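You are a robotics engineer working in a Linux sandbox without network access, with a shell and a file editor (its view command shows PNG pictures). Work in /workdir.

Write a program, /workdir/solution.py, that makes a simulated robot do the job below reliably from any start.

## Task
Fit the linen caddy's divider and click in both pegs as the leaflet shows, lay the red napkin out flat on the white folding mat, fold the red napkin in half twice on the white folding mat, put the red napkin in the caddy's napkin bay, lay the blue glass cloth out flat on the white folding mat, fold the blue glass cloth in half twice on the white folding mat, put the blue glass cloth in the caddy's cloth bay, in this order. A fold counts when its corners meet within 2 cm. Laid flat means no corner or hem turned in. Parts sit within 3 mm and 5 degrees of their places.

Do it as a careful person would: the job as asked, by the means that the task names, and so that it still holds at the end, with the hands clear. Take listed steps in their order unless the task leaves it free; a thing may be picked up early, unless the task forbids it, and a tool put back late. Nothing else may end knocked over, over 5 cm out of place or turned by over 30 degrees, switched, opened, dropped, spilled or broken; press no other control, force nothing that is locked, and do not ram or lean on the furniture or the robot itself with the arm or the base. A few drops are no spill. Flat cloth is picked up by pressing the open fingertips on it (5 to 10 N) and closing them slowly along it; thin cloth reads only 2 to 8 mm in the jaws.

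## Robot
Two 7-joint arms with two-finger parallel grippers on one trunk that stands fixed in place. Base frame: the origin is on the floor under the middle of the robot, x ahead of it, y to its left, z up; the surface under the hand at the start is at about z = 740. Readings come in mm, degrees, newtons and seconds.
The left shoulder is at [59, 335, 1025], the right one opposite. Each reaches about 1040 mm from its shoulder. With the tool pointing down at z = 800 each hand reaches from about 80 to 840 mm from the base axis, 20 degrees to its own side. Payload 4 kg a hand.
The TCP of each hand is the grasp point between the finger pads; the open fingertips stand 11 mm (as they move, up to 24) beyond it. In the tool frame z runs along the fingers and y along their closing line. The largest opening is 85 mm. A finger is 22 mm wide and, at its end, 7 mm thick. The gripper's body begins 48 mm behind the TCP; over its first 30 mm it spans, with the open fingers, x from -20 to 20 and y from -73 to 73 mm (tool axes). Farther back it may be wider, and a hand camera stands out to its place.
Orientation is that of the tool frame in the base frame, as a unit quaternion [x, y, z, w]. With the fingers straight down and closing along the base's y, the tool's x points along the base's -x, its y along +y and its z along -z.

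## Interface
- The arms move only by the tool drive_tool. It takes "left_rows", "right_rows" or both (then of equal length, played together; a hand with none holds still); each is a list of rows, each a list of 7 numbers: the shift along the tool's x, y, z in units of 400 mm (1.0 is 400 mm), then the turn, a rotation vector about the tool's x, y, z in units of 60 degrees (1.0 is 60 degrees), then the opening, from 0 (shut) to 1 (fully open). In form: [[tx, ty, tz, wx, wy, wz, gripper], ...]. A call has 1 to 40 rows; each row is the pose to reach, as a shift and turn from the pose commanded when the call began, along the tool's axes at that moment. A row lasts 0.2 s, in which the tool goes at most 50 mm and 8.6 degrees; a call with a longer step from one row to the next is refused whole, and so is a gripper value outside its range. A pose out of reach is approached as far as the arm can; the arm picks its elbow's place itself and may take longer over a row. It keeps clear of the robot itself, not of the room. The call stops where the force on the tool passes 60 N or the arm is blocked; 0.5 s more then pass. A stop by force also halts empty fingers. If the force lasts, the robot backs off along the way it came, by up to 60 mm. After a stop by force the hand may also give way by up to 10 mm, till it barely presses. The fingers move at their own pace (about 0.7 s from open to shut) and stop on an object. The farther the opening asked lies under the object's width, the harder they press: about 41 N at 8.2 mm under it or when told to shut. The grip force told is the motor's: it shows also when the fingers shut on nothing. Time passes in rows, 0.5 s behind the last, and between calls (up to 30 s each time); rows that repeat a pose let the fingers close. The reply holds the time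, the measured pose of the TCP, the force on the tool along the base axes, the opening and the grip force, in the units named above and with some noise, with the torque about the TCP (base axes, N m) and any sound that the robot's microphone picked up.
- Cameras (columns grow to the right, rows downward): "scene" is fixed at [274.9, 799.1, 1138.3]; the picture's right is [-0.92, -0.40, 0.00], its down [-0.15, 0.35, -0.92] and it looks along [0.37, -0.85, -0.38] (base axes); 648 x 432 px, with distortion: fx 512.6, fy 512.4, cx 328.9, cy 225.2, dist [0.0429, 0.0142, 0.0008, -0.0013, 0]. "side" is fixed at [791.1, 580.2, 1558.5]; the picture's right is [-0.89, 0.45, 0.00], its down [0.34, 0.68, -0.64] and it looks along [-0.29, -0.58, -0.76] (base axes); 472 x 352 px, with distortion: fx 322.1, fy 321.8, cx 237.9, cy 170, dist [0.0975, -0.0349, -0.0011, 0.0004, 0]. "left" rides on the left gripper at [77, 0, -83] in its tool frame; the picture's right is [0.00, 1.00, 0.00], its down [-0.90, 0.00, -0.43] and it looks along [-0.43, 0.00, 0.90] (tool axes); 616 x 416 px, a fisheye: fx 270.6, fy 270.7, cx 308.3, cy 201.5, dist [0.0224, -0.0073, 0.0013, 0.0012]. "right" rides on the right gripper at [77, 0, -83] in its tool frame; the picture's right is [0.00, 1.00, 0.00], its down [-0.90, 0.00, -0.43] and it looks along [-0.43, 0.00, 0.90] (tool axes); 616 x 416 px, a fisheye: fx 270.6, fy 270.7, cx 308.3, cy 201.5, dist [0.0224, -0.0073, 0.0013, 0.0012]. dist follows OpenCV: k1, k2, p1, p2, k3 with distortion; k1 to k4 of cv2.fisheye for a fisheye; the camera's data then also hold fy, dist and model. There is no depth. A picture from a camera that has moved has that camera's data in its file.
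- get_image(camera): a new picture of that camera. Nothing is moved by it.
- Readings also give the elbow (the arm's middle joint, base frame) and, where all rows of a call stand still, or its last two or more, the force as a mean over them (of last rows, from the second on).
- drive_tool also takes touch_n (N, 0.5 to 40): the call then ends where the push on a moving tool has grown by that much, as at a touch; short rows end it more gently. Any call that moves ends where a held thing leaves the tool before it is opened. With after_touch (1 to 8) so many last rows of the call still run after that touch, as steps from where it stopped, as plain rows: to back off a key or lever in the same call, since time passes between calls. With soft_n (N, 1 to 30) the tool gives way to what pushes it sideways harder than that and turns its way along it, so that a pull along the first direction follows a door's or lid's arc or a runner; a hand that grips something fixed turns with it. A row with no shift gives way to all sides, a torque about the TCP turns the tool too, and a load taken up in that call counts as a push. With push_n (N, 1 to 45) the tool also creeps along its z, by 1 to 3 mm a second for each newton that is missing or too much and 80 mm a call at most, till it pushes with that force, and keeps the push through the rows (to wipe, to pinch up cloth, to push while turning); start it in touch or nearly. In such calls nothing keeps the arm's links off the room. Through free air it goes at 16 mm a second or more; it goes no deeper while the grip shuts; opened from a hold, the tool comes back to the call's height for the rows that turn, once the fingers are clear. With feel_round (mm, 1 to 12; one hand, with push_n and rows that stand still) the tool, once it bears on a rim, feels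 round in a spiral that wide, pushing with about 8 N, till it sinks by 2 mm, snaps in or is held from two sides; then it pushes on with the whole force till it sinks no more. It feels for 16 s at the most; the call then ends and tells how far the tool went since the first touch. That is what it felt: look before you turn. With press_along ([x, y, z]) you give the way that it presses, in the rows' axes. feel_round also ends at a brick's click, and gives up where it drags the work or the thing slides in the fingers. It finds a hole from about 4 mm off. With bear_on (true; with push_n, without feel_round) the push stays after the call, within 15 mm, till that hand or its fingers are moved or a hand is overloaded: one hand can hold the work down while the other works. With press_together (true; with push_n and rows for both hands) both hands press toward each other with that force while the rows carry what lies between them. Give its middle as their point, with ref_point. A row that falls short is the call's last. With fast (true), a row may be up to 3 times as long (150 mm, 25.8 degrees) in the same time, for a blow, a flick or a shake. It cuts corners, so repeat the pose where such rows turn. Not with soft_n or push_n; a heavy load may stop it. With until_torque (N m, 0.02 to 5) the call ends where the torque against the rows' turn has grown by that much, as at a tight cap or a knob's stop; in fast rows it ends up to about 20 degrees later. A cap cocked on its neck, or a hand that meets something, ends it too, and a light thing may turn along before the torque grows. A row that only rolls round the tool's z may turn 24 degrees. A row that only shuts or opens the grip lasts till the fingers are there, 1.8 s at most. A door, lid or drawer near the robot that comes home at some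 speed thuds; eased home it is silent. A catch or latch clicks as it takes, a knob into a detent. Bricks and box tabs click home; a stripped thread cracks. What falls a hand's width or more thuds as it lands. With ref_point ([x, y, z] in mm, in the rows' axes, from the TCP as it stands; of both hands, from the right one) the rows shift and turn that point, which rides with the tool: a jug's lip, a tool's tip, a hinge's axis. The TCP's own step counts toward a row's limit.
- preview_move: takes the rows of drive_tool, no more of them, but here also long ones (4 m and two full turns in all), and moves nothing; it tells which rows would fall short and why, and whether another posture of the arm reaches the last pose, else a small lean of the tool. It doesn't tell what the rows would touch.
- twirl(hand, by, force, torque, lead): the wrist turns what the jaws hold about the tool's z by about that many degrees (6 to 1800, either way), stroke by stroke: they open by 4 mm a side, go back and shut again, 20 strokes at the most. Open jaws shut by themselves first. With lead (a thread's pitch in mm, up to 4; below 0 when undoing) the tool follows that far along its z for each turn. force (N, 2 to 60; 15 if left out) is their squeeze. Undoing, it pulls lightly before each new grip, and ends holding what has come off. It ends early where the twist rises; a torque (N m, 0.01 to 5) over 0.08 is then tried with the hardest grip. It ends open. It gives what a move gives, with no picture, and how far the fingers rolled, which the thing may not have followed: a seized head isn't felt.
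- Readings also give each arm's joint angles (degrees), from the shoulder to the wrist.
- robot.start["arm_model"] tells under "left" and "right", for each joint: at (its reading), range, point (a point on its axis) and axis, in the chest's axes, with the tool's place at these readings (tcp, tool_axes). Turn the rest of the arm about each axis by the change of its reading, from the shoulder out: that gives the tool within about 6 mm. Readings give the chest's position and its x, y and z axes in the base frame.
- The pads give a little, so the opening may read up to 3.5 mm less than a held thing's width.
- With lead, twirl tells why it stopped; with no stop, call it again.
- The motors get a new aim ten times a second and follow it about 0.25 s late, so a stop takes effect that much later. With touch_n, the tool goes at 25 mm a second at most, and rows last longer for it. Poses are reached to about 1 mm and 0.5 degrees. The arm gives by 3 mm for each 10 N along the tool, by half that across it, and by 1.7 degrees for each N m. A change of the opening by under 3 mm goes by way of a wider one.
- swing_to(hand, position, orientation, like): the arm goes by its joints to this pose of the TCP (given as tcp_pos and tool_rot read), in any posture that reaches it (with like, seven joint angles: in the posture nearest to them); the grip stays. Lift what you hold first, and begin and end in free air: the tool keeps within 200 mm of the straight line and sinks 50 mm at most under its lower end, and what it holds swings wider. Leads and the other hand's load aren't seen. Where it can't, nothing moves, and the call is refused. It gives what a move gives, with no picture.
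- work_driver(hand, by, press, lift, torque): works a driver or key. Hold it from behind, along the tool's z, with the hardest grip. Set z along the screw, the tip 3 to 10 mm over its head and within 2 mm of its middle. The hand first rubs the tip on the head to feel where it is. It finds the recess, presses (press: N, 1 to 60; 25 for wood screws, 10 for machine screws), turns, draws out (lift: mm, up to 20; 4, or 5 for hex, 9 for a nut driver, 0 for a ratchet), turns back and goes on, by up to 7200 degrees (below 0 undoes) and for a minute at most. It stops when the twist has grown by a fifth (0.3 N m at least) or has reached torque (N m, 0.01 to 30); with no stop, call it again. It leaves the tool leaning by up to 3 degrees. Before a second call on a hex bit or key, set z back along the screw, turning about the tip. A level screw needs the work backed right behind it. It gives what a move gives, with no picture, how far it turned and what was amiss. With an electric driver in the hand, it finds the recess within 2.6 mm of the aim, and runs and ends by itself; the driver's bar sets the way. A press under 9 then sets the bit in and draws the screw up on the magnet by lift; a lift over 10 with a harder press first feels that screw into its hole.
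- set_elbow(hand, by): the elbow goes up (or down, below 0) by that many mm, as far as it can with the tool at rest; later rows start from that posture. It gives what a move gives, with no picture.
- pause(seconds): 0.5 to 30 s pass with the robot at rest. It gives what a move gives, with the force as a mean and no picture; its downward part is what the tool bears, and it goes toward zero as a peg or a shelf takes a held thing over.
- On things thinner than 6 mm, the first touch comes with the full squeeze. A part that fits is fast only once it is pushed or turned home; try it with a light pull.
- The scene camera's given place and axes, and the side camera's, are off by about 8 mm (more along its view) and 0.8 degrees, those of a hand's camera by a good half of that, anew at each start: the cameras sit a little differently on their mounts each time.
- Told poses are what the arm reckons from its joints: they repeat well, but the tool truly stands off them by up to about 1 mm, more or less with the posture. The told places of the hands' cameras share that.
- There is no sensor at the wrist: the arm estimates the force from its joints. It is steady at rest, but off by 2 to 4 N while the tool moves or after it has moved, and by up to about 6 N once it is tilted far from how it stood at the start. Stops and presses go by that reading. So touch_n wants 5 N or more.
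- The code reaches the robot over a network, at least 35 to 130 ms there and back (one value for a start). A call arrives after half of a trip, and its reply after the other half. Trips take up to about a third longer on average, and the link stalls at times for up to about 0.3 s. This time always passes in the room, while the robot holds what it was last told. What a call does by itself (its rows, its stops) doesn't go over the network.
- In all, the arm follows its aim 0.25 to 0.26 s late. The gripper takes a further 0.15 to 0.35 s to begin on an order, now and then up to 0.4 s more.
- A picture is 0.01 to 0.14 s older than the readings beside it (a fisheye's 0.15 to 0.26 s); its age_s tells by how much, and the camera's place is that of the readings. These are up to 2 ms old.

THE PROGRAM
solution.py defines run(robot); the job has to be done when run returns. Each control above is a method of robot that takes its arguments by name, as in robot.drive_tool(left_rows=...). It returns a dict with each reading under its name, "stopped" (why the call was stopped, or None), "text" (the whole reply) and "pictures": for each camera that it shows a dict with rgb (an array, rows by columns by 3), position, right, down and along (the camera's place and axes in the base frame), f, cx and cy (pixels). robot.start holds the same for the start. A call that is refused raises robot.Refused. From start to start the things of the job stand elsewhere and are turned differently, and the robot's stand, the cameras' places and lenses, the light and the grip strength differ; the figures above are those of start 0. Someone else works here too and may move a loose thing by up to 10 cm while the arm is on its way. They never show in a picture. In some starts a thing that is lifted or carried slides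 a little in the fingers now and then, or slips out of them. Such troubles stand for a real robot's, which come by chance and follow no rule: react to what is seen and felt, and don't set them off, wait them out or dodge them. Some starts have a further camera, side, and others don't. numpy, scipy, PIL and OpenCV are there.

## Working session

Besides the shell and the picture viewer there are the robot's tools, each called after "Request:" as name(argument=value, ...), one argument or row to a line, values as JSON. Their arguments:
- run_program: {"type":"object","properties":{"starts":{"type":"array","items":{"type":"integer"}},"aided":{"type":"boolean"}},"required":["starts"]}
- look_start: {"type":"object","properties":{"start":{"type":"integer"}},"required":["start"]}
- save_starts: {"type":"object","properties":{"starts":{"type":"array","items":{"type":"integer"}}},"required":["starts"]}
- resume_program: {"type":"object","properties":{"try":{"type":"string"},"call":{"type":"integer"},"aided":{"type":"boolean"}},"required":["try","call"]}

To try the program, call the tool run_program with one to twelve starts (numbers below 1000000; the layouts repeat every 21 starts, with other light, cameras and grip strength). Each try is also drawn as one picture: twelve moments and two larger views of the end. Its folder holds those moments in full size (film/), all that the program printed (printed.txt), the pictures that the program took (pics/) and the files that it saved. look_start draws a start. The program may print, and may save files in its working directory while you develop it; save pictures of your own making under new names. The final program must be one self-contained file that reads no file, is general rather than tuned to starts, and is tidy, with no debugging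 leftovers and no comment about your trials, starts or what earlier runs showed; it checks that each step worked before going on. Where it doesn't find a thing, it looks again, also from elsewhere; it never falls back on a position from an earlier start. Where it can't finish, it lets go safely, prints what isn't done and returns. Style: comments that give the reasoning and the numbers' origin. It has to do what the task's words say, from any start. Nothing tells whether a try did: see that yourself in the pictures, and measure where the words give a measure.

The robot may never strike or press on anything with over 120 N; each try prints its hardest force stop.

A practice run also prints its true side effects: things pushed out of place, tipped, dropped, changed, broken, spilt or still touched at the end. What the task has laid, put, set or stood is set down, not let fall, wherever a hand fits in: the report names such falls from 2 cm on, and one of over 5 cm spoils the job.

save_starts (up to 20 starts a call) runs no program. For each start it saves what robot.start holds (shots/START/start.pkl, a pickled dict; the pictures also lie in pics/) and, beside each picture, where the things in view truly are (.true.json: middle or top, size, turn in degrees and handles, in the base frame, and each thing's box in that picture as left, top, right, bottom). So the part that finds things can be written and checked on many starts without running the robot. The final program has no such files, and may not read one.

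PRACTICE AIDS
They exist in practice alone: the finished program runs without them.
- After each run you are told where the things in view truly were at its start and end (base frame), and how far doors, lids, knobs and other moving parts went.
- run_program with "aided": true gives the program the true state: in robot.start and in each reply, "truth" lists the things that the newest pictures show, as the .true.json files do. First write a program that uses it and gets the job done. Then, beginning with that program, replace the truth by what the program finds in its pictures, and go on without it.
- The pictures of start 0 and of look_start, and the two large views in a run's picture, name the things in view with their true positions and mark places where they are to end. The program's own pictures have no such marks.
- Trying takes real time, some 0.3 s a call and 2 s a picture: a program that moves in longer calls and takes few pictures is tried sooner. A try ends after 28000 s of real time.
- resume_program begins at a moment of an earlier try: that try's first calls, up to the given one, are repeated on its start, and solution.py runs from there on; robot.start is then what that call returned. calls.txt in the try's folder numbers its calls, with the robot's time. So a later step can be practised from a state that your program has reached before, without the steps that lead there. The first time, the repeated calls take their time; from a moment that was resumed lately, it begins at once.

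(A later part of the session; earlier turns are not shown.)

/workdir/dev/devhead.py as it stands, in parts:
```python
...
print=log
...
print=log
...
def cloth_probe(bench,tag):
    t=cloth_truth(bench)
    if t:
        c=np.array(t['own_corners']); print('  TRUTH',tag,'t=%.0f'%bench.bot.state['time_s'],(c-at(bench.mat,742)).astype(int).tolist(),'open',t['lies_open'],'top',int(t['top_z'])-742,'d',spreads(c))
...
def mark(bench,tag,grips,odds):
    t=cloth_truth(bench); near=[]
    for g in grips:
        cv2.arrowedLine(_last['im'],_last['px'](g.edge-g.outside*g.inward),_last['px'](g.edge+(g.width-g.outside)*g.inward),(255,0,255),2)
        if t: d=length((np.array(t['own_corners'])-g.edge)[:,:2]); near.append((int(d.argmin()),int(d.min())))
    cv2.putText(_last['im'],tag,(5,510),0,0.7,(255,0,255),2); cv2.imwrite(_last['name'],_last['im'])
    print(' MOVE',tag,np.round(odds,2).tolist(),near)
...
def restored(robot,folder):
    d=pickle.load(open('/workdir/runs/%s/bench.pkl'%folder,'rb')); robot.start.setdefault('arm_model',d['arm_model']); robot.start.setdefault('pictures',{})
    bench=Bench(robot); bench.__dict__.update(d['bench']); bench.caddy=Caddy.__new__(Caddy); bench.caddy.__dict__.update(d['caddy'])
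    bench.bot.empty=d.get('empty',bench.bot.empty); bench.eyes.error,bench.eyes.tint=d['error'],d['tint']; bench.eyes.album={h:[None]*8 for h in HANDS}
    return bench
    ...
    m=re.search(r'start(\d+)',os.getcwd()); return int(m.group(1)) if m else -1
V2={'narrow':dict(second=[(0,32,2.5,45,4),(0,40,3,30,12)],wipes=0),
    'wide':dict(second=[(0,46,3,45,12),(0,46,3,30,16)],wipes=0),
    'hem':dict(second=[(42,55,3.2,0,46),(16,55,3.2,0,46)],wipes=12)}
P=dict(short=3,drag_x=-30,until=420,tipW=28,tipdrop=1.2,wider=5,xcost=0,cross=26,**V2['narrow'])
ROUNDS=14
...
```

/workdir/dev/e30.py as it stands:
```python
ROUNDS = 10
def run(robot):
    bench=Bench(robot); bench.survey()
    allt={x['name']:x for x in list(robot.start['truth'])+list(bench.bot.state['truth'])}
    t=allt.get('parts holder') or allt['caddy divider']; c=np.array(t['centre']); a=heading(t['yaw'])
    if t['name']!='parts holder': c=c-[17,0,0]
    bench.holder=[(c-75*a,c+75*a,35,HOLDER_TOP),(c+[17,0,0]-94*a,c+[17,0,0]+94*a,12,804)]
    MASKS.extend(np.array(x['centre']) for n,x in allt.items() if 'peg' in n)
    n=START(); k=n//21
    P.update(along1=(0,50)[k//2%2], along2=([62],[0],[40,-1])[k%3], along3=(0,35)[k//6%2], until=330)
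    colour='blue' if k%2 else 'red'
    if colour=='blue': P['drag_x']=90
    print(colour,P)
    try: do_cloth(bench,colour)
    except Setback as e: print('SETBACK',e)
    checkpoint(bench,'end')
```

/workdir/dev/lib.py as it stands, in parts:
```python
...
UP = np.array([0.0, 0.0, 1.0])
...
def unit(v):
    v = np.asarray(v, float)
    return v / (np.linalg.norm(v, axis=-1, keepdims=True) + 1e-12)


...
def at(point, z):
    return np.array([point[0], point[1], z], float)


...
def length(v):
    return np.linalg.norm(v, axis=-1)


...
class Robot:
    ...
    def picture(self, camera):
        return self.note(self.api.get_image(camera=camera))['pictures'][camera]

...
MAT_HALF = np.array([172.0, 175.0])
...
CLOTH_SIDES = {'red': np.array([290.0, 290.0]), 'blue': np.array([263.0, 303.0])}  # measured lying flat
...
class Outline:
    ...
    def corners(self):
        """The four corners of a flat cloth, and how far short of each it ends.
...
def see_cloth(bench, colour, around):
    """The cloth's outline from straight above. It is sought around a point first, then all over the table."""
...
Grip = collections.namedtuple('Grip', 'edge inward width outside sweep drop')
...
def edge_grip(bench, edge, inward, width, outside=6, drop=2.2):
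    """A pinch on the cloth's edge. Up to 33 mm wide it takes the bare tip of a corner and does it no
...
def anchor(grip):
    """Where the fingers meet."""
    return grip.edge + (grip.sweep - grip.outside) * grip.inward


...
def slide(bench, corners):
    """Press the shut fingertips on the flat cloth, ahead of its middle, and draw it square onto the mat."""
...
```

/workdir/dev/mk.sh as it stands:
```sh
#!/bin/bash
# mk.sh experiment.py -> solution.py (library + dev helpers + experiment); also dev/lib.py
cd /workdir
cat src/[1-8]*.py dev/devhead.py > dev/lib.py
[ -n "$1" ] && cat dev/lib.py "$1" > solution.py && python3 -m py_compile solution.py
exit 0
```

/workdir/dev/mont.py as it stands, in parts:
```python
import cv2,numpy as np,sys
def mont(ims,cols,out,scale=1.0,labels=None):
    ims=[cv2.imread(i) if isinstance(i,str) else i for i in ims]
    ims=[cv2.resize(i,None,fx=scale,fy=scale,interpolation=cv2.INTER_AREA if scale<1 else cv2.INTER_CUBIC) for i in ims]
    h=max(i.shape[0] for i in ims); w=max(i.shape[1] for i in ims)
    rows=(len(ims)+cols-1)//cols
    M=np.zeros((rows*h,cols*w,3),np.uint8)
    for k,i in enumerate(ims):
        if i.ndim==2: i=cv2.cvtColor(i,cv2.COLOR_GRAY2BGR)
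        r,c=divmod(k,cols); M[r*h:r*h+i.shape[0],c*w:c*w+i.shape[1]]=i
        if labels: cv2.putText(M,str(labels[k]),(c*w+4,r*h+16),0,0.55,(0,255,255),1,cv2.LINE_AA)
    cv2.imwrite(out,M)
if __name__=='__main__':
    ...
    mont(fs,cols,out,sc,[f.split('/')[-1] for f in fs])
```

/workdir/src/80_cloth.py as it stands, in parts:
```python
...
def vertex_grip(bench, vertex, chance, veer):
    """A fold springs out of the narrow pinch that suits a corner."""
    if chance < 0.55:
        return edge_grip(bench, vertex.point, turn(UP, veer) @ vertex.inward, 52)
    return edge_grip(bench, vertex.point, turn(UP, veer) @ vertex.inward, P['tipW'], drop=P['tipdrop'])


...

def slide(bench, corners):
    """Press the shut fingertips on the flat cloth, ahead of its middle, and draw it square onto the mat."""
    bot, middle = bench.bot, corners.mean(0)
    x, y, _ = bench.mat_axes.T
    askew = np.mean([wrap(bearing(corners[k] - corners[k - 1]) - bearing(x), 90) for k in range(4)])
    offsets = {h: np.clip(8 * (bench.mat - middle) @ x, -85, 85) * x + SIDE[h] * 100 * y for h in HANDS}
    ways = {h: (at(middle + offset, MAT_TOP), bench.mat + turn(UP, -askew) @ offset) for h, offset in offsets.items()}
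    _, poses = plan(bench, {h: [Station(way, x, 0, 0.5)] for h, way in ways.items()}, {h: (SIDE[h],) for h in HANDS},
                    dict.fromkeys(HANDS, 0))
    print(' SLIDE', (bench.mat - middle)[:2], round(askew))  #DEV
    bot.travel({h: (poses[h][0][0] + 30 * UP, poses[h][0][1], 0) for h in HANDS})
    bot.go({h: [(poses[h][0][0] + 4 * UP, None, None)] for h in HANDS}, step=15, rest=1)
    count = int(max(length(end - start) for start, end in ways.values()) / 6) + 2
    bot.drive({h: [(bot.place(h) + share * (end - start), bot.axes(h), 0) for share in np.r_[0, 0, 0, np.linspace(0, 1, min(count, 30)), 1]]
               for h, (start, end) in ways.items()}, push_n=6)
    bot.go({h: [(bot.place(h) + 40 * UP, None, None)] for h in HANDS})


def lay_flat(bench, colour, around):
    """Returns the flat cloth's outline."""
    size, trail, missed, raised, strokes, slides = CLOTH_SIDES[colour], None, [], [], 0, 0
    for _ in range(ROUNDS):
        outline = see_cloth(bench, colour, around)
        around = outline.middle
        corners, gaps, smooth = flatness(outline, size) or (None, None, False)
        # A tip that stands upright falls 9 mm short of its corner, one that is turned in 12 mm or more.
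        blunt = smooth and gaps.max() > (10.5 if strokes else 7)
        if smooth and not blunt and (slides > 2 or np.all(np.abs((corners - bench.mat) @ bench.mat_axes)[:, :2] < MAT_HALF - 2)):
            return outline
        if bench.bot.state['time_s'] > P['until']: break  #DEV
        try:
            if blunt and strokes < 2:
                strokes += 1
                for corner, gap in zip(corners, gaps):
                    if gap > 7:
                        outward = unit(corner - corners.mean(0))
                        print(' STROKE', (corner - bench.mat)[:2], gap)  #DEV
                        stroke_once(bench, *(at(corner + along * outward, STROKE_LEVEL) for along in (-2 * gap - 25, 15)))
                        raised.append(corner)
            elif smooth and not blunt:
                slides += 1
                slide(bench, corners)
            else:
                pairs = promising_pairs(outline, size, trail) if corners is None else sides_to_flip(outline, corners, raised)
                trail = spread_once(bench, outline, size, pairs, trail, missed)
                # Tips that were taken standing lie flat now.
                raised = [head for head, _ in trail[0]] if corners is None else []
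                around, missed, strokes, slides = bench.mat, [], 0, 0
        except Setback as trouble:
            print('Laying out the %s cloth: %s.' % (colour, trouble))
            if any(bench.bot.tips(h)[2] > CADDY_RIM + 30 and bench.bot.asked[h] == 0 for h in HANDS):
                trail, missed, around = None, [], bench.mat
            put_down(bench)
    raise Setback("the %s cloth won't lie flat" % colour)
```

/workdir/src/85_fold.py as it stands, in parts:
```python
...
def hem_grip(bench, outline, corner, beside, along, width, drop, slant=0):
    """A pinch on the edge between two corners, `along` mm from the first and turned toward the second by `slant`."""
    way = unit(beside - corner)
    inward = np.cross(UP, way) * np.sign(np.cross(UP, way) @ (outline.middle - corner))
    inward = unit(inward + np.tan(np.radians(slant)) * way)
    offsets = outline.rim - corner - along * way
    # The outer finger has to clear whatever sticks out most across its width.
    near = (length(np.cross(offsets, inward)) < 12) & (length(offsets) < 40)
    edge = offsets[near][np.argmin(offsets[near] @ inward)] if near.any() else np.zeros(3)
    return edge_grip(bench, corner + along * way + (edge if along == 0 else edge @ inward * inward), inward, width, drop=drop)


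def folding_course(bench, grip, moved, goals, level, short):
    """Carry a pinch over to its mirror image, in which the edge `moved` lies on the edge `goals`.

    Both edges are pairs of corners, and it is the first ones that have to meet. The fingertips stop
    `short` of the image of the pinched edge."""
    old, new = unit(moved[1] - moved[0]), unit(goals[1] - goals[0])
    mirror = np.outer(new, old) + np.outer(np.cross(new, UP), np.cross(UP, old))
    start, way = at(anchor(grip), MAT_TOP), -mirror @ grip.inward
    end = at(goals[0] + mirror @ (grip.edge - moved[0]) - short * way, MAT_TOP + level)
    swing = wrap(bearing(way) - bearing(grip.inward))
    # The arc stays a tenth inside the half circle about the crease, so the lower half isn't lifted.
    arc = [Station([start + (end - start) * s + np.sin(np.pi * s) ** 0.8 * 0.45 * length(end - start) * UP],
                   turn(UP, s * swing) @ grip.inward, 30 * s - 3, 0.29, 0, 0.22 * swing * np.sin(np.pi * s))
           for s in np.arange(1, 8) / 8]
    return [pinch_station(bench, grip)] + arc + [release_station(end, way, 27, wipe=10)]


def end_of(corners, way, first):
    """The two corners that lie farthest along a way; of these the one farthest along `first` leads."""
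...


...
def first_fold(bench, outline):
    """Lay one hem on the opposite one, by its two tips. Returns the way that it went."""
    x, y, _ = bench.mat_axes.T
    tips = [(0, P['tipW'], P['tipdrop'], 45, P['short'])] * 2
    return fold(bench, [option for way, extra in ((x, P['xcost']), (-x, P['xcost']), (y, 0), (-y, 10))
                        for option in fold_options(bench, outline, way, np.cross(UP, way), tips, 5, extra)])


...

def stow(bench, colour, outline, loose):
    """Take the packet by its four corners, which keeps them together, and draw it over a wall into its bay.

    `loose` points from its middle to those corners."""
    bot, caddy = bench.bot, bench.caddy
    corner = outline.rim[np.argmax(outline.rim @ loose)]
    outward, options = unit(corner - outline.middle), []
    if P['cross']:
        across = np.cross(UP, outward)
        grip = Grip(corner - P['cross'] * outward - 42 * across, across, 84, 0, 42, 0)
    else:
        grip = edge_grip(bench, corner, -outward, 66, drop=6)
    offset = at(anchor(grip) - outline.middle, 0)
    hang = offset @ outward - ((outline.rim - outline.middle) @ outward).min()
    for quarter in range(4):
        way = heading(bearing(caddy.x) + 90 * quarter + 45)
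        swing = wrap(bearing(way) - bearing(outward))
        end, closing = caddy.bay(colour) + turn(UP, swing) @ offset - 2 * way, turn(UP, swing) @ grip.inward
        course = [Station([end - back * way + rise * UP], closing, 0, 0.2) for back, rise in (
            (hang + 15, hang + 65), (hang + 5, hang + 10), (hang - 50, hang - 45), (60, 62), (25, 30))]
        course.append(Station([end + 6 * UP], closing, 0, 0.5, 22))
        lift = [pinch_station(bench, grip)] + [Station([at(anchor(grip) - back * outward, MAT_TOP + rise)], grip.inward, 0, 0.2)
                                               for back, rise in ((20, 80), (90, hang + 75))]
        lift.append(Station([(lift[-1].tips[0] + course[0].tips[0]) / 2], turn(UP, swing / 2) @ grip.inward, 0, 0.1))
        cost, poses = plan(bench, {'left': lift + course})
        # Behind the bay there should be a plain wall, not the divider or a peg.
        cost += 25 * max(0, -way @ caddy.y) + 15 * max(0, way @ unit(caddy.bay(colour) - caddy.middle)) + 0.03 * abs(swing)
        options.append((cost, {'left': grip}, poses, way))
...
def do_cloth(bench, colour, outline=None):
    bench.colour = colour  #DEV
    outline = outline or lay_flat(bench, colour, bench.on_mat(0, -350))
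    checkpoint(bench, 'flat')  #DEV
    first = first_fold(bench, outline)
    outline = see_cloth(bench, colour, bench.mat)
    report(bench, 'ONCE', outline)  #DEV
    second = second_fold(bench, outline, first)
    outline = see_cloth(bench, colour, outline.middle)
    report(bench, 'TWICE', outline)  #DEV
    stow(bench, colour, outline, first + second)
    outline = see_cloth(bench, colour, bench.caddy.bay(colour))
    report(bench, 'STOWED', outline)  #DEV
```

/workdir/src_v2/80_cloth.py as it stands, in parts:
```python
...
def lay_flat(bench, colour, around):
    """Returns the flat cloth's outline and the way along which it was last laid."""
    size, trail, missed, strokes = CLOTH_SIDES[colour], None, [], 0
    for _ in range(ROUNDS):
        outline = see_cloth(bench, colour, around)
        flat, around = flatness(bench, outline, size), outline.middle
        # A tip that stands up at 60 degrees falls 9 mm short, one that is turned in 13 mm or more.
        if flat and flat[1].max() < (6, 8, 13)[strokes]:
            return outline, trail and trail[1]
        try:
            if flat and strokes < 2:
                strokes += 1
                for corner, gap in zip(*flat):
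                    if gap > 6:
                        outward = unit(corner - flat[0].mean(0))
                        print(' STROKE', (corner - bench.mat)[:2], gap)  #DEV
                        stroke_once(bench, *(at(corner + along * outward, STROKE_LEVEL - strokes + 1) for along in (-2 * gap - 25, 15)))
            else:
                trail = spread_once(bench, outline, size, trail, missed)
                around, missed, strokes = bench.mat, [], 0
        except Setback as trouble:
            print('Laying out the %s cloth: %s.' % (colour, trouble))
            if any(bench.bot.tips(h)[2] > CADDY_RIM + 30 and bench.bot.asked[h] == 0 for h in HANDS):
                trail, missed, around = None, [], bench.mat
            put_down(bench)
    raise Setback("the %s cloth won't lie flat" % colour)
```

```bash
cd /workdir; sed -i "s/for way, extra in ((x, P\['xcost'\]), (-x, P\['xcost'\]), (y, 0), (-y, 10))/for way, extra in ((-x, 0), (y, 20), (x, 70))/" src/85_fold.py
cat > dev/e36.py <<'E'
def run(robot):
    bench=restored(robot,'035_start496'); bench.colour='blue'; bot=bench.bot; bot.picture('scene')
    o=see_cloth(bench,'blue',bench.mat); slide(bench,o.corners()[0]+[0,8,0])
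    try: do_cloth(bench,'blue',see_cloth(bench,'blue',bench.mat))
    except Setback as e: print('SETBACK',e); cloth_probe(bench,'')
E
dev/mk.sh dev/e36.py
```

```text
(no output)
```

Request:
resume_program(
  try="035_start496",
  call=85,
  aided=true,
)

```text
start 496: the program ran to its end; ended at 314 s after 44 calls; force stops 0; side effects: none; picture: runs/044_start496/film.png
truly, at the start (base frame, mm): caddy divider middle [687.0, -114.0, 779.0], turned -94.0 degrees; red marker peg middle [701.0, -278.0, 754.0], turned -161.0 degrees; blue marker peg middle [740.0, -220.0, 754.0], turned 172.0 degrees; red napkin middle [398.0, -428.0, 759.0], its own corners [[420.0, -440.0, 741.0], [322.0, -348.0, 741.0], [317.0, -392.0, 741.0], [392.0, -477.0, 741.0]], 25% lying open; white folding mat top [447.0, -135.0, 742.0], turned 90.0 degrees; caddy's napkin bay top [389.0, 153.0, 744.0], turned 90.0 degrees; blue glass cloth middle [541.0, -562.0, 762.0], its own corners [[471.0, -561.0, 743.0], [510.0, -624.0, 741.0], [592.0, -614.0, 741.0], [527.0, -540.0, 741.0]], 23% lying open; caddy's cloth bay top [585.0, 153.0, 744.0], turned 90.0 degrees; linen caddy middle [487.0, 165.0, 760.0], turned 0.0 degrees; parts holder middle [670.0, -113.0, 754.0], turned -94.0 degrees
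truly, at the end (base frame, mm): caddy divider middle [687.0, -114.0, 779.0], turned -94.0 degrees; red marker peg middle [701.0, -278.0, 754.0], turned -161.0 degrees; blue marker peg middle [740.0, -220.0, 754.0], turned 172.0 degrees; red napkin middle [398.0, -428.0, 759.0], its own corners [[420.0, -440.0, 741.0], [322.0, -349.0, 741.0], [317.0, -392.0, 741.0], [392.0, -477.0, 741.0]], 26% lying open; white folding mat top [447.0, -135.0, 742.0], turned 90.0 degrees; caddy's napkin bay top [390.0, 155.0, 744.0], turned 90.0 degrees; blue glass cloth middle [614.0, 101.0, 765.0], its own corners [[505.0, 202.0, 749.0], [526.0, 185.0, 757.0], [591.0, 35.0, 746.0], [710.0, 61.0, 758.0]], 29% lying open; caddy's cloth bay top [586.0, 156.0, 744.0], turned 90.0 degrees; linen caddy middle [488.0, 168.0, 760.0], turned 0.0 degrees; test strip case middle [514.0, 445.0, 748.0], turned 5.0 degrees; descaler carton middle [389.0, 440.0, 749.0], turned -4.0 degrees; parts holder middle [670.0, -113.0, 754.0], turned -94.0 degrees
truly, parts that move: brown mailer right inner wall turns from 90 (shut) to 0 (open) degrees: 0 at the start, 0 to 0 on the way, 0 at the end; brown mailer right wall top turns from 90 (shut) to 0 (open) degrees: 0 at the start, 0 to 0 on the way, 0 at the end; brown mailer right outer wall turns from 90 (shut) to 0 (open) degrees: -0 at the start, -0 to -0 on the way, -0 at the end; brown mailer right back ear turns from 90 (shut) to 0 (open) degrees: 0 at the start, 0 to 0 on the way, 0 at the end; brown mailer right lid wing turns from 90 (shut) to 0 (open) degrees: 0 at the start, 0 to 0 on the way, 0 at the end; brown mailer right front ear turns from 90 (shut) to 0 (open) degrees: -0 at the start, -0 to -0 on the way, -0 at the end
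```

```bash
cd /workdir; d=$(ls -d runs/* | tail -1); cat $d/log.txt | cut -c1-230; python3 dev/mont.py view/a.png 4 0.8 $d/look*.jpg
```

```text
LOOK 1 blue area 1.02 box [320.5 282.9] whole True
  TRUTH  t=200 [[126, -170, 1], [-139, -147, 18], [-140, 152, 1], [134, 139, 1]] open 1.0 top 18 d [267, 300, 275, 310, 419, 397]
 SLIDE [ 7.7 -1.9] -2
LOOK 2 blue area 1.01 box [321.2 279.5] whole True
  TRUTH  t=215 [[128, -170, 1], [-132, -149, 18], [-140, 152, 1], [134, 139, 1]] open 0.99 top 18 d [262, 302, 275, 310, 420, 393]
CHECKPOINT flat t 214.8 real 28 cpu 1
  fold options [(39.0, 'rl', 180), (59.0, 'lr', 90), (336.0, 'rl', 90), (97.0, 'lr', 0)]
   q hover {'l': [41, 58, 21, 60, -20, 70, 26], 'r': [20, 44, 32, 96, -35, 49, -108]}
 MOVE fold [] [(0, 5), (3, 4)]
  pinched [('r', 'W28', 1.2, 'lean-3', 2.3, 2.1), ('l', 'W28', 1.2, 'lean-4', 2.3, 2.3)]  r:c0[-5, 0, -1] l:c3[-1, 0, 0]
  TRUTH pinched t=228 [[109, -145, 11], [-132, -149, 18], [-138, 151, 1], [110, 119, 13]] open 0.95 top 22 d [242, 301, 251, 265, 387, 362]
  TRUTH over pitch [25, 7]  r:c0[-1, 0, 1] l:c3[0, -1, 0] t=232 [[-140, -149, 15], [-133, -153, 9], [-138, 151, 1], [-133, 145, 9]] open 0.46 top 23 d [10, 305, 11, 295, 301, 299]
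LOOK 3 blue area 0.51 box [329.6 146.2] whole True
  TRUTH  t=242 [[-166, -146, 7], [-133, -153, 8], [-138, 152, 1], [-138, 145, 15]] open 0.5 top 20 d [33, 306, 15, 293, 300, 299]
ONCE t=242 sides [318, 147, 314, 113] ERR [((0, 1), [33, -7, 1]), ((3, 2), [0, 7, -14])] z [7, 8, 1, 15] top 20
CHECKPOINT ONCE t 242.3 real 87 cpu 4
  fold options [(inf, 'lr', -90), (191.0, 'rl', -90), (71.0, 'lr', 90), (135.0, 'rl', 90)]
   q hover {'l': [67, 62, -12, 51, 15, 71, 141], 'r': [-10, 33, -22, 119, 16, 32, 13]}
 MOVE fold [] [(0, 1), (1, 106)]
  pinched [('l', 'W32', 2.5, 'lean0', 1.6, 1.6), ('r', 'W40', 3, 'lean0', 3.2, 3.2)]  l:c0[2, 0, 2] r:c1[-79, -22, 6]
  TRUTH pinched t=258 [[-149, -119, 13], [-126, -143, 20], [-138, 152, 1], [-137, 144, 14]] open 0.46 top 29 d [33, 296, 15, 264, 272, 288]
  TRUTH over pitch [7, 2]  l:c0[2, -1, 1] r:c1[-64, 52, -28] t=263 [[-139, 146, 14], [-128, 146, 6], [-138, 152, 1], [-140, 148, 11]] open 0.23 top 49 d [13, 12, 10, 3, 14, 13]
LOOK 4 blue area 0.26 box [139.6 169.6] whole False
  TRUTH  t=272 [[-144, 159, 22], [-130, 149, 9], [-138, 152, 1], [-144, 152, 15]] open 0.24 top 46 d [21, 11, 15, 9, 22, 15]
LOOK 5 blue area 0.26 box [139.5 167.9] whole True
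  TRUTH  t=275 [[-144, 159, 22], [-130, 149, 9], [-138, 152, 1], [-144, 152, 15]] open 0.24 top 46 d [21, 11, 15, 9, 22, 15]
TWICE t=275 sides [139, 133, 134, 179] SPREAD xy 17 3d 23 [[-5, 6], [9, -4], [1, -1], [-5, -1]] z [22, 9, 1, 15] top 46
CHECKPOINT TWICE t 274.7 real 168 cpu 6
  stow options [(60.0, 45), (48.0, 135), (67.0, -135), (83.0, -45)] 137
   q hover {'l': [70, 38, 31, 109, -30, 44, 22], 'r': [-11, 18, 21, 103, -10, 50, 16]}
 MOVE stow [] [(1, 44)]
  pinched [('l', 'W84', 0, 'lean-4', 6.4, 3.9)]  l:c1[-6, 0, 20]
  TRUTH pinched t=299 [[-149, 170, 40], [-128, 149, 37], [-137, 154, 1], [-148, 139, 15]] open 0.22 top 52 d [29, 37, 23, 39, 43, 31]
  TRUTH above bay t=304 [[191, 237, 238], [211, 215, 242], [166, 185, 7], [268, 184, 27]] open 0.14 top 259 d [30, 241, 103, 230, 238, 224]
  TRUTH down t=309 [[73, 356, 32], [93, 333, 29], [144, 169, 4], [264, 193, 16]] open 0.27 top 65 d [30, 173, 122, 251, 201, 221]
LOOK 6 blue area 0.32 box [140.3 270.7] whole True
  TRUTH  t=314 [[58, 336, 7], [79, 319, 15], [144, 169, 4], [263, 195, 16]] open 0.29 top 63 d [28, 163, 122, 248, 187, 221]
STOWED t=314 sides [114, 266, 110, 271] SPREAD xy 249 3d 249 [[-78, 81], [-57, 64], [8, -86], [127, -60]] z [7, 15, 4, 16] top 63 in bay [ -81. -191.] [127.  68.]
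CHECKPOINT STOWED t 313.7 real 251 cpu 8
```

View /workdir/view/a.png

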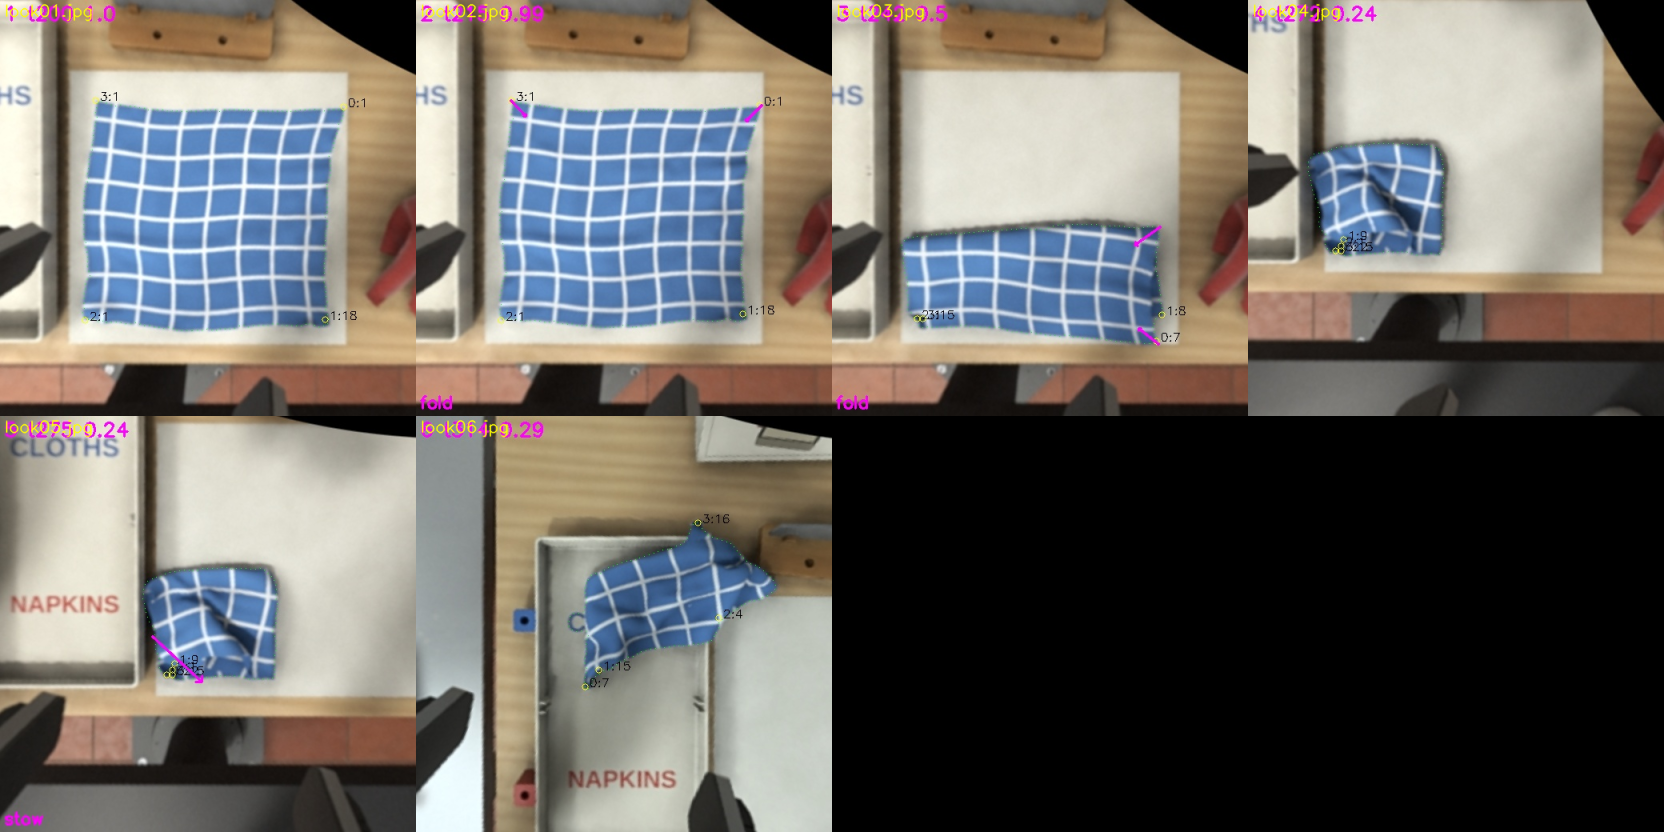

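```bash
cd /workdir; python3 - <<'E'
p='src/80_cloth.py'; s=open(p).read()
a=s.index('def slide('); b=s.index('def lay_flat(')
s=s[:a]+s[b:]
s=s.replace("size, trail, missed, raised, strokes, slides = CLOTH_SIDES[colour], None, [], [], 0, 0","size, trail, missed, raised, strokes = CLOTH_SIDES[colour], None, [], [], 0")
s=s.replace("(slides > 2 or np.all(np.abs((corners - bench.mat) @ bench.mat_axes)[:, :2] < MAT_HALF - 2))","np.all(np.abs((corners - bench.mat) @ bench.mat_axes)[:, :2] < MAT_HALF + 10)")
s=s.replace('''            elif smooth and not blunt:
                slides += 1
                slide(bench, corners)
''','')
s=s.replace("around, missed, strokes, slides = bench.mat, [], 0, 0","around, missed, strokes = bench.mat, [], 0")
s=s.replace("raised = [head for head, _ in trail[0]] if corners is None else []","raised = []")
s=s.replace("P['tipW'], drop=P['tipdrop'])","P['tipW'], 9, P['tipdrop'])")
open(p,'w').write(s)
p='src/85_fold.py'; s=open(p).read()
s=s.replace("inward, width, drop=drop)","inward, width, 6 + 3 * (along == 0), drop)")
s=s.replace("(grip.edge - moved[0]) - short * way","(grip.edge - (grip.outside - 6) * grip.inward - moved[0]) - short * way")
a=s.index("    corner = outline.rim[np.argmax(outline.rim @ loose)]"); b=s.index("    offset = at(anchor(grip) - outline.middle, 0)")
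s=s[:a]+'''    options, kind = [], P['stow']
    if kind == 'spine':
        corners = outline.corners()[0]
        ends = end_of(corners, -second, first)
        grip = hem_grip(bench, outline, *ends, length(ends[1] - ends[0]) / 2, 60, 5)
        outward = -grip.inward
    else:
        corner = outline.rim[np.argmax(outline.rim @ (first + second) * (-1 if kind == 'closed' else 1))]
        outward = unit(corner - outline.middle)
        across = np.cross(UP, outward)
        grip = edge_grip(bench, corner, -outward, 70, 9, 6)
        for depth in np.arange(30, 10, -2) if kind != 'diag' else []:
            chord = (outline.rim - corner)[(corner - outline.rim) @ outward < depth + 11] @ across
            grip = Grip(corner - depth * outward + ((chord.max() + chord.min()) / 2 - 42) * across, across, 84, 0, 42, 0)
            if np.ptp(chord) < 76:
                break
        print('  stow depth', kind, depth if kind != 'diag' else 0)  #DEV
'''+s[b:]
s=s.replace("90 * quarter + 45)","90 * quarter + 45 * (kind != 'spine'))")
s=s.replace("def stow(bench, colour, outline, loose):","def stow(bench, colour, outline, first, second):").replace("stow(bench, colour, outline, first + second)","stow(bench, colour, outline, first, second)")
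s=s.replace("(hang + 15, hang + 65), (hang + 5, hang + 10), (hang - 50, hang - 45), (60, 62), (25, 30))","(hang + 12, hang + 65), (hang + 8, hang + 10), (hang - 40, hang - 40), (55, 52), (25, 25))")
open(p,'w').write(s)
p='dev/devhead.py'; s=open(p).read()
s=s.replace("near.append((int(d.argmin()),int(d.min())))","o=np.array(t['own_corners'])[d.argmin()]-g.edge; near.append(('c%d'%d.argmin(),int(o@g.inward),int(o@np.cross(UP,g.inward)),'z%d'%(o[2]+g.edge[2]-742)))")
s=s.replace("(0,32,2.5,45,4),(0,40,3,30,12)","(0,32,2.5,45,6),(0,43,3,30,25)").replace("(0,46,3,45,12),(0,46,3,30,16)","(0,48,3,45,20),(0,48,3,30,28)").replace("tipW=28","tipW=26").replace("cross=26","stow='spine'")
open(p,'w').write(s)
p='dev/e30.py'; s=open(p).read()
a=s.index("    P.update("); b=s.index("    colour=")
s=s[:a]+"    P.update(V2[('narrow','wide','hem')[k%3]],stow=('spine','closed','loose','diag')[k//3%4],tipW=(23,27)[k//2%2],tipdrop=(0.8,1.8)[k//4%2],until=300)\n"+s[b:]
open(p,'w').write(s)
E
dev/mk.sh dev/e30.py; python3 -c "
L=[2,3,6,8,13,18,20,5,10,1,16,11]
print([21*(24+i)+l for i,l in enumerate(L)])"
```

```text
[506, 528, 552, 575, 601, 627, 650, 656, 682, 694, 730, 746]
```

Request:
run_program(
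  starts=[506,528,552,575,601,627,650,653,675,699,722,748],
  aided=true,
)

```text
start 506: the program ran to its end; ended at 323 s after 166 calls; force stops 0; side effects: none; picture: runs/045_start506/film.png
truly, at the start (base frame, mm): caddy divider middle [738.0, -37.0, 779.0], turned -89.0 degrees; red marker peg middle [790.0, 111.0, 754.0], turned -141.0 degrees; blue marker peg middle [710.0, 89.0, 754.0], turned 102.0 degrees; red napkin middle [448.0, -328.0, 759.0], its own corners [[470.0, -340.0, 741.0], [373.0, -248.0, 741.0], [367.0, -292.0, 741.0], [442.0, -376.0, 741.0]], 25% lying open; white folding mat top [498.0, -35.0, 742.0], turned 90.0 degrees; caddy's napkin bay top [439.0, 253.0, 744.0], turned 90.0 degrees; blue glass cloth middle [591.0, -462.0, 762.0], its own corners [[521.0, -461.0, 743.0], [561.0, -524.0, 741.0], [643.0, -514.0, 741.0], [577.0, -440.0, 741.0]], 23% lying open; caddy's cloth bay top [635.0, 253.0, 744.0], turned 90.0 degrees; linen caddy middle [537.0, 266.0, 760.0], turned 0.0 degrees; parts holder middle [721.0, -37.0, 754.0], turned -89.0 degrees
truly, at the end (base frame, mm): caddy divider middle [738.0, -37.0, 779.0], turned -89.0 degrees; red marker peg middle [790.0, 111.0, 754.0], turned -141.0 degrees; blue marker peg middle [710.0, 89.0, 754.0], turned 102.0 degrees; red napkin middle [508.0, -29.0, 744.0], its own corners [[354.0, -155.0, 756.0], [379.0, 118.0, 752.0], [661.0, 104.0, 743.0], [641.0, -192.0, 743.0]], 96% lying open; white folding mat top [498.0, -35.0, 742.0], turned 90.0 degrees; caddy's napkin bay top [439.0, 253.0, 744.0], turned 90.0 degrees; blue glass cloth middle [591.0, -462.0, 762.0], its own corners [[521.0, -461.0, 743.0], [561.0, -524.0, 741.0], [643.0,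 -514.0, 741.0], [577.0, -440.0, 741.0]], 23% lying open; caddy's cloth bay top [635.0, 253.0, 744.0], turned 90.0 degrees; descaler carton middle [439.0, 540.0, 749.0], turned -4.0 degrees; test strip case middle [564.0, 545.0, 748.0], turned 5.0 degrees; brown mailer right inner wall middle [462.0, 652.0, 741.0], turned to 0.0 degrees (shut 90.0, open 0.0); brown mailer right wall top middle [462.0, 689.0, 741.0], turned to 0.0 degrees (shut 90.0, open 0.0); brown mailer right outer wall middle [462.0, 727.0, 741.0], turned to -0.0 degrees (shut 90.0, open 0.0); brown mailer right back ear middle [549.0, 741.0, 741.0], turned to 0.0 degrees (shut 90.0, open 0.0); brown mailer right front ear middle [375.0, 741.0, 741.0], turned to -0.0 degrees (shut 90.0, open 0.0); linen caddy middle [537.0, 266.0, 760.0], turned 0.0 degrees
truly, parts that move: brown mailer right inner wall turns from 90 (shut) to 0 (open) degrees: 0 at the start, 0 to 0 on the way, 0 at the end; brown mailer right wall top turns from 90 (shut) to 0 (open) degrees: 0 at the start, 0 to 0 on the way, 0 at the end; brown mailer right outer wall turns from 90 (shut) to 0 (open) degrees: -0 at the start, -0 to -0 on the way, -0 at the end; brown mailer right back ear turns from 90 (shut) to 0 (open) degrees: 0 at the start, 0 to 0 on the way, 0 at the end; brown mailer right front ear turns from 90 (shut) to 0 (open) degrees: -0 at the start, -0 to -0 on the way, -0 at the end

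start 528: the program ran to its end; ended at 312 s after 135 calls; force stops 0; side effects: none; picture: runs/045_start528/film.png
truly, at the start (base frame, mm): caddy divider middle [685.0, -76.0, 779.0], turned -94.0 degrees; red marker peg middle [747.0, -62.0, 754.0], turned 161.0 degrees; blue marker peg middle [669.0, 115.0, 754.0], turned 66.0 degrees; red napkin middle [398.0, -328.0, 759.0], its own corners [[420.0, -340.0, 741.0], [323.0, -248.0, 741.0], [317.0, -292.0, 741.0], [392.0, -376.0, 741.0]], 25% lying open; white folding mat top [448.0, -35.0, 742.0], turned 90.0 degrees; caddy's napkin bay top [389.0, 253.0, 744.0], turned 90.0 degrees; blue glass cloth middle [541.0, -462.0, 762.0], its own corners [[471.0, -461.0, 743.0], [511.0, -524.0, 741.0], [593.0, -514.0, 741.0], [527.0, -440.0, 741.0]], 23% lying open; caddy's cloth bay top [585.0, 253.0, 744.0], turned 90.0 degrees; test strip case middle [514.0, 545.0, 748.0], turned 5.0 degrees; descaler carton middle [389.0, 540.0, 749.0], turned -4.0 degrees; brown mailer right inner wall middle [412.0, 652.0, 741.0], turned to 0.0 degrees (shut 90.0, open 0.0); brown mailer right wall top middle [412.0, 689.0, 741.0], turned to 0.0 degrees (shut 90.0, open 0.0); brown mailer right outer wall middle [412.0, 727.0, 741.0], turned to -0.0 degrees (shut 90.0, open 0.0); brown mailer right back ear middle [499.0, 741.0, 741.0], turned to 0.0 degrees (shut 90.0, open 0.0); brown mailer right front ear middle [325.0, 741.0, 741.0], turned to -0.0 degrees (shut 90.0, open 0.0); brown mailer right lid wing middle [587.0, 748.0, 741.0], turned to 0.0 degrees (shut 90.0, open 0.0)
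truly, at the end (base frame, mm): caddy divider middle [685.0, -76.0, 779.0], turned -94.0 degrees; red marker peg middle [747.0, -62.0, 754.0], turned 161.0 degrees; blue marker peg middle [669.0, 115.0, 754.0], turned 66.0 degrees; red napkin middle [399.0, -328.0, 759.0], its own corners [[420.0, -340.0, 741.0], [322.0, -248.0, 741.0], [317.0, -292.0, 741.0], [392.0, -376.0, 741.0]], 26% lying open; white folding mat top [448.0, -35.0, 742.0], turned 90.0 degrees; caddy's napkin bay top [390.0, 253.0, 744.0], turned 90.0 degrees; blue glass cloth middle [531.0, -96.0, 749.0], its own corners [[483.0, -54.0, 744.0], [530.0, -277.0, 765.0], [378.0, -65.0, 758.0], [566.0, 87.0, 743.0]], 61% lying open; caddy's cloth bay top [586.0, 254.0, 744.0], turned 90.0 degrees; test strip case middle [514.0, 545.0, 748.0], turned 5.0 degrees; descaler carton middle [389.0, 540.0, 749.0], turned -4.0 degrees; brown mailer right inner wall middle [412.0, 652.0, 741.0], turned to 0.0 degrees (shut 90.0, open 0.0); brown mailer right wall top middle [412.0, 689.0, 741.0], turned to 0.0 degrees (shut 90.0, open 0.0); brown mailer right outer wall middle [412.0, 727.0, 741.0], turned to -0.0 degrees (shut 90.0, open 0.0); brown mailer right back ear middle [499.0, 741.0, 741.0], turned to 0.0 degrees (shut 90.0, open 0.0); brown mailer right lid wing middle [587.0, 748.0, 741.0], turned to 0.0 degrees (shut 90.0, open 0.0); brown mailer right front ear middle [325.0, 741.0, 741.0], turned to -0.0 degrees (shut 90.0, open 0.0)
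truly, parts that move: brown mailer right inner wall turns from 90 (shut) to 0 (open) degrees: 0 at the start, 0 to 0 on the way, 0 at the end; brown mailer right wall top turns from 90 (shut) to 0 (open) degrees: 0 at the start, 0 to 0 on the way, 0 at the end; brown mailer right outer wall turns from 90 (shut) to 0 (open) degrees: -0 at the start, -0 to -0 on the way, -0 at the end; brown mailer right back ear turns from 90 (shut) to 0 (open) degrees: 0 at the start, 0 to 0 on the way, 0 at the end; brown mailer right front ear turns from 90 (shut) to 0 (open) degrees: -0 at the start, -0 to -0 on the way, -0 at the end; brown mailer right lid wing turns from 90 (shut) to 0 (open) degrees: 0 at the start, 0 to 0 on the way, 0 at the end

start 552: the program ran to its end; ended at 351 s after 149 calls; force stops 0; side effects: none; picture: runs/045_start552/film.png
truly, at the start (base frame, mm): caddy divider middle [720.0, -19.0, 779.0], turned -89.0 degrees; red marker peg middle [789.0, 12.0, 754.0], turned 161.0 degrees; blue marker peg middle [796.0, -65.0, 754.0], turned -132.0 degrees; red napkin middle [448.0, -328.0, 759.0], its own corners [[470.0, -340.0, 741.0], [373.0, -248.0, 741.0], [367.0, -292.0, 741.0], [442.0, -376.0, 741.0]], 25% lying open; white folding mat top [498.0, -35.0, 742.0], turned 90.0 degrees; caddy's napkin bay top [439.0, 253.0, 744.0], turned 90.0 degrees; blue glass cloth middle [591.0, -462.0, 762.0], its own corners [[521.0, -461.0, 743.0], [561.0, -524.0, 741.0], [643.0, -514.0, 741.0], [577.0, -440.0, 741.0]], 23% lying open; caddy's cloth bay top [635.0, 253.0, 744.0], turned 90.0 degrees; linen caddy middle [537.0, 266.0, 760.0], turned 0.0 degrees; parts holder middle [703.0, -19.0, 754.0], turned -89.0 degrees
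truly, at the end (base frame, mm): caddy divider middle [720.0, -19.0, 779.0], turned -89.0 degrees; red marker peg middle [789.0, 12.0, 754.0], turned 161.0 degrees; blue marker peg middle [796.0, -65.0, 754.0], turned -132.0 degrees; red napkin middle [417.0, 269.0, 757.0], its own corners [[377.0, 220.0, 744.0], [367.0, 243.0, 758.0], [346.0, 197.0, 758.0], [368.0, 219.0, 745.0]], 23% lying open; white folding mat top [498.0, -35.0, 742.0], turned 90.0 degrees; caddy's napkin bay top [440.0, 253.0, 744.0], turned 90.0 degrees; blue glass cloth middle [591.0, -462.0, 762.0], its own corners [[521.0, -461.0, 743.0], [561.0, -524.0, 741.0], [643.0, -514.0, 741.0], [577.0, -440.0, 741.0]], 23% lying open; caddy's cloth bay top [636.0, 254.0, 744.0], turned 90.0 degrees; linen caddy middle [538.0, 266.0, 760.0], turned 0.0 degrees; descaler carton middle [439.0, 540.0, 749.0], turned -4.0 degrees; test strip case middle [564.0, 545.0, 748.0], turned 5.0 degrees
truly, parts that move: brown mailer right inner wall turns from 90 (shut) to 0 (open) degrees: 0 at the start, 0 to 0 on the way, 0 at the end; brown mailer right wall top turns from 90 (shut) to 0 (open) degrees: 0 at the start, 0 to 0 on the way, 0 at the end; brown mailer right outer wall turns from 90 (shut) to 0 (open) degrees: -0 at the start, -0 to -0 on the way, -0 at the end; brown mailer right back ear turns from 90 (shut) to 0 (open) degrees: 0 at the start, 0 to 0 on the way, 0 at the end; brown mailer right front ear turns from 90 (shut) to 0 (open) degrees: -0 at the start, -0 to -0 on the way, -0 at the end

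start 575: the program ran to its end; ended at 321 s after 153 calls; force stops 0; side effects: none; picture: runs/045_start575/film.png
truly, at the start (base frame, mm): caddy divider middle [718.0, -96.0, 779.0], turned -89.0 degrees; red marker peg middle [721.0, -231.0, 754.0], turned 170.0 degrees; blue marker peg middle [798.0, -93.0, 754.0], turned -102.0 degrees; red napkin middle [448.0, -378.0, 759.0], its own corners [[470.0, -390.0, 741.0], [373.0, -298.0, 741.0], [367.0, -342.0, 741.0], [442.0, -426.0, 741.0]], 25% lying open; white folding mat top [498.0, -85.0, 742.0], turned 90.0 degrees; caddy's napkin bay top [439.0, 203.0, 744.0], turned 90.0 degrees; blue glass cloth middle [591.0, -512.0, 762.0], its own corners [[521.0, -511.0, 743.0], [561.0, -574.0, 741.0], [643.0, -564.0, 741.0], [577.0, -490.0, 741.0]], 23% lying open; caddy's cloth bay top [635.0, 203.0, 744.0], turned 90.0 degrees; linen caddy middle [537.0, 216.0, 760.0], turned 0.0 degrees
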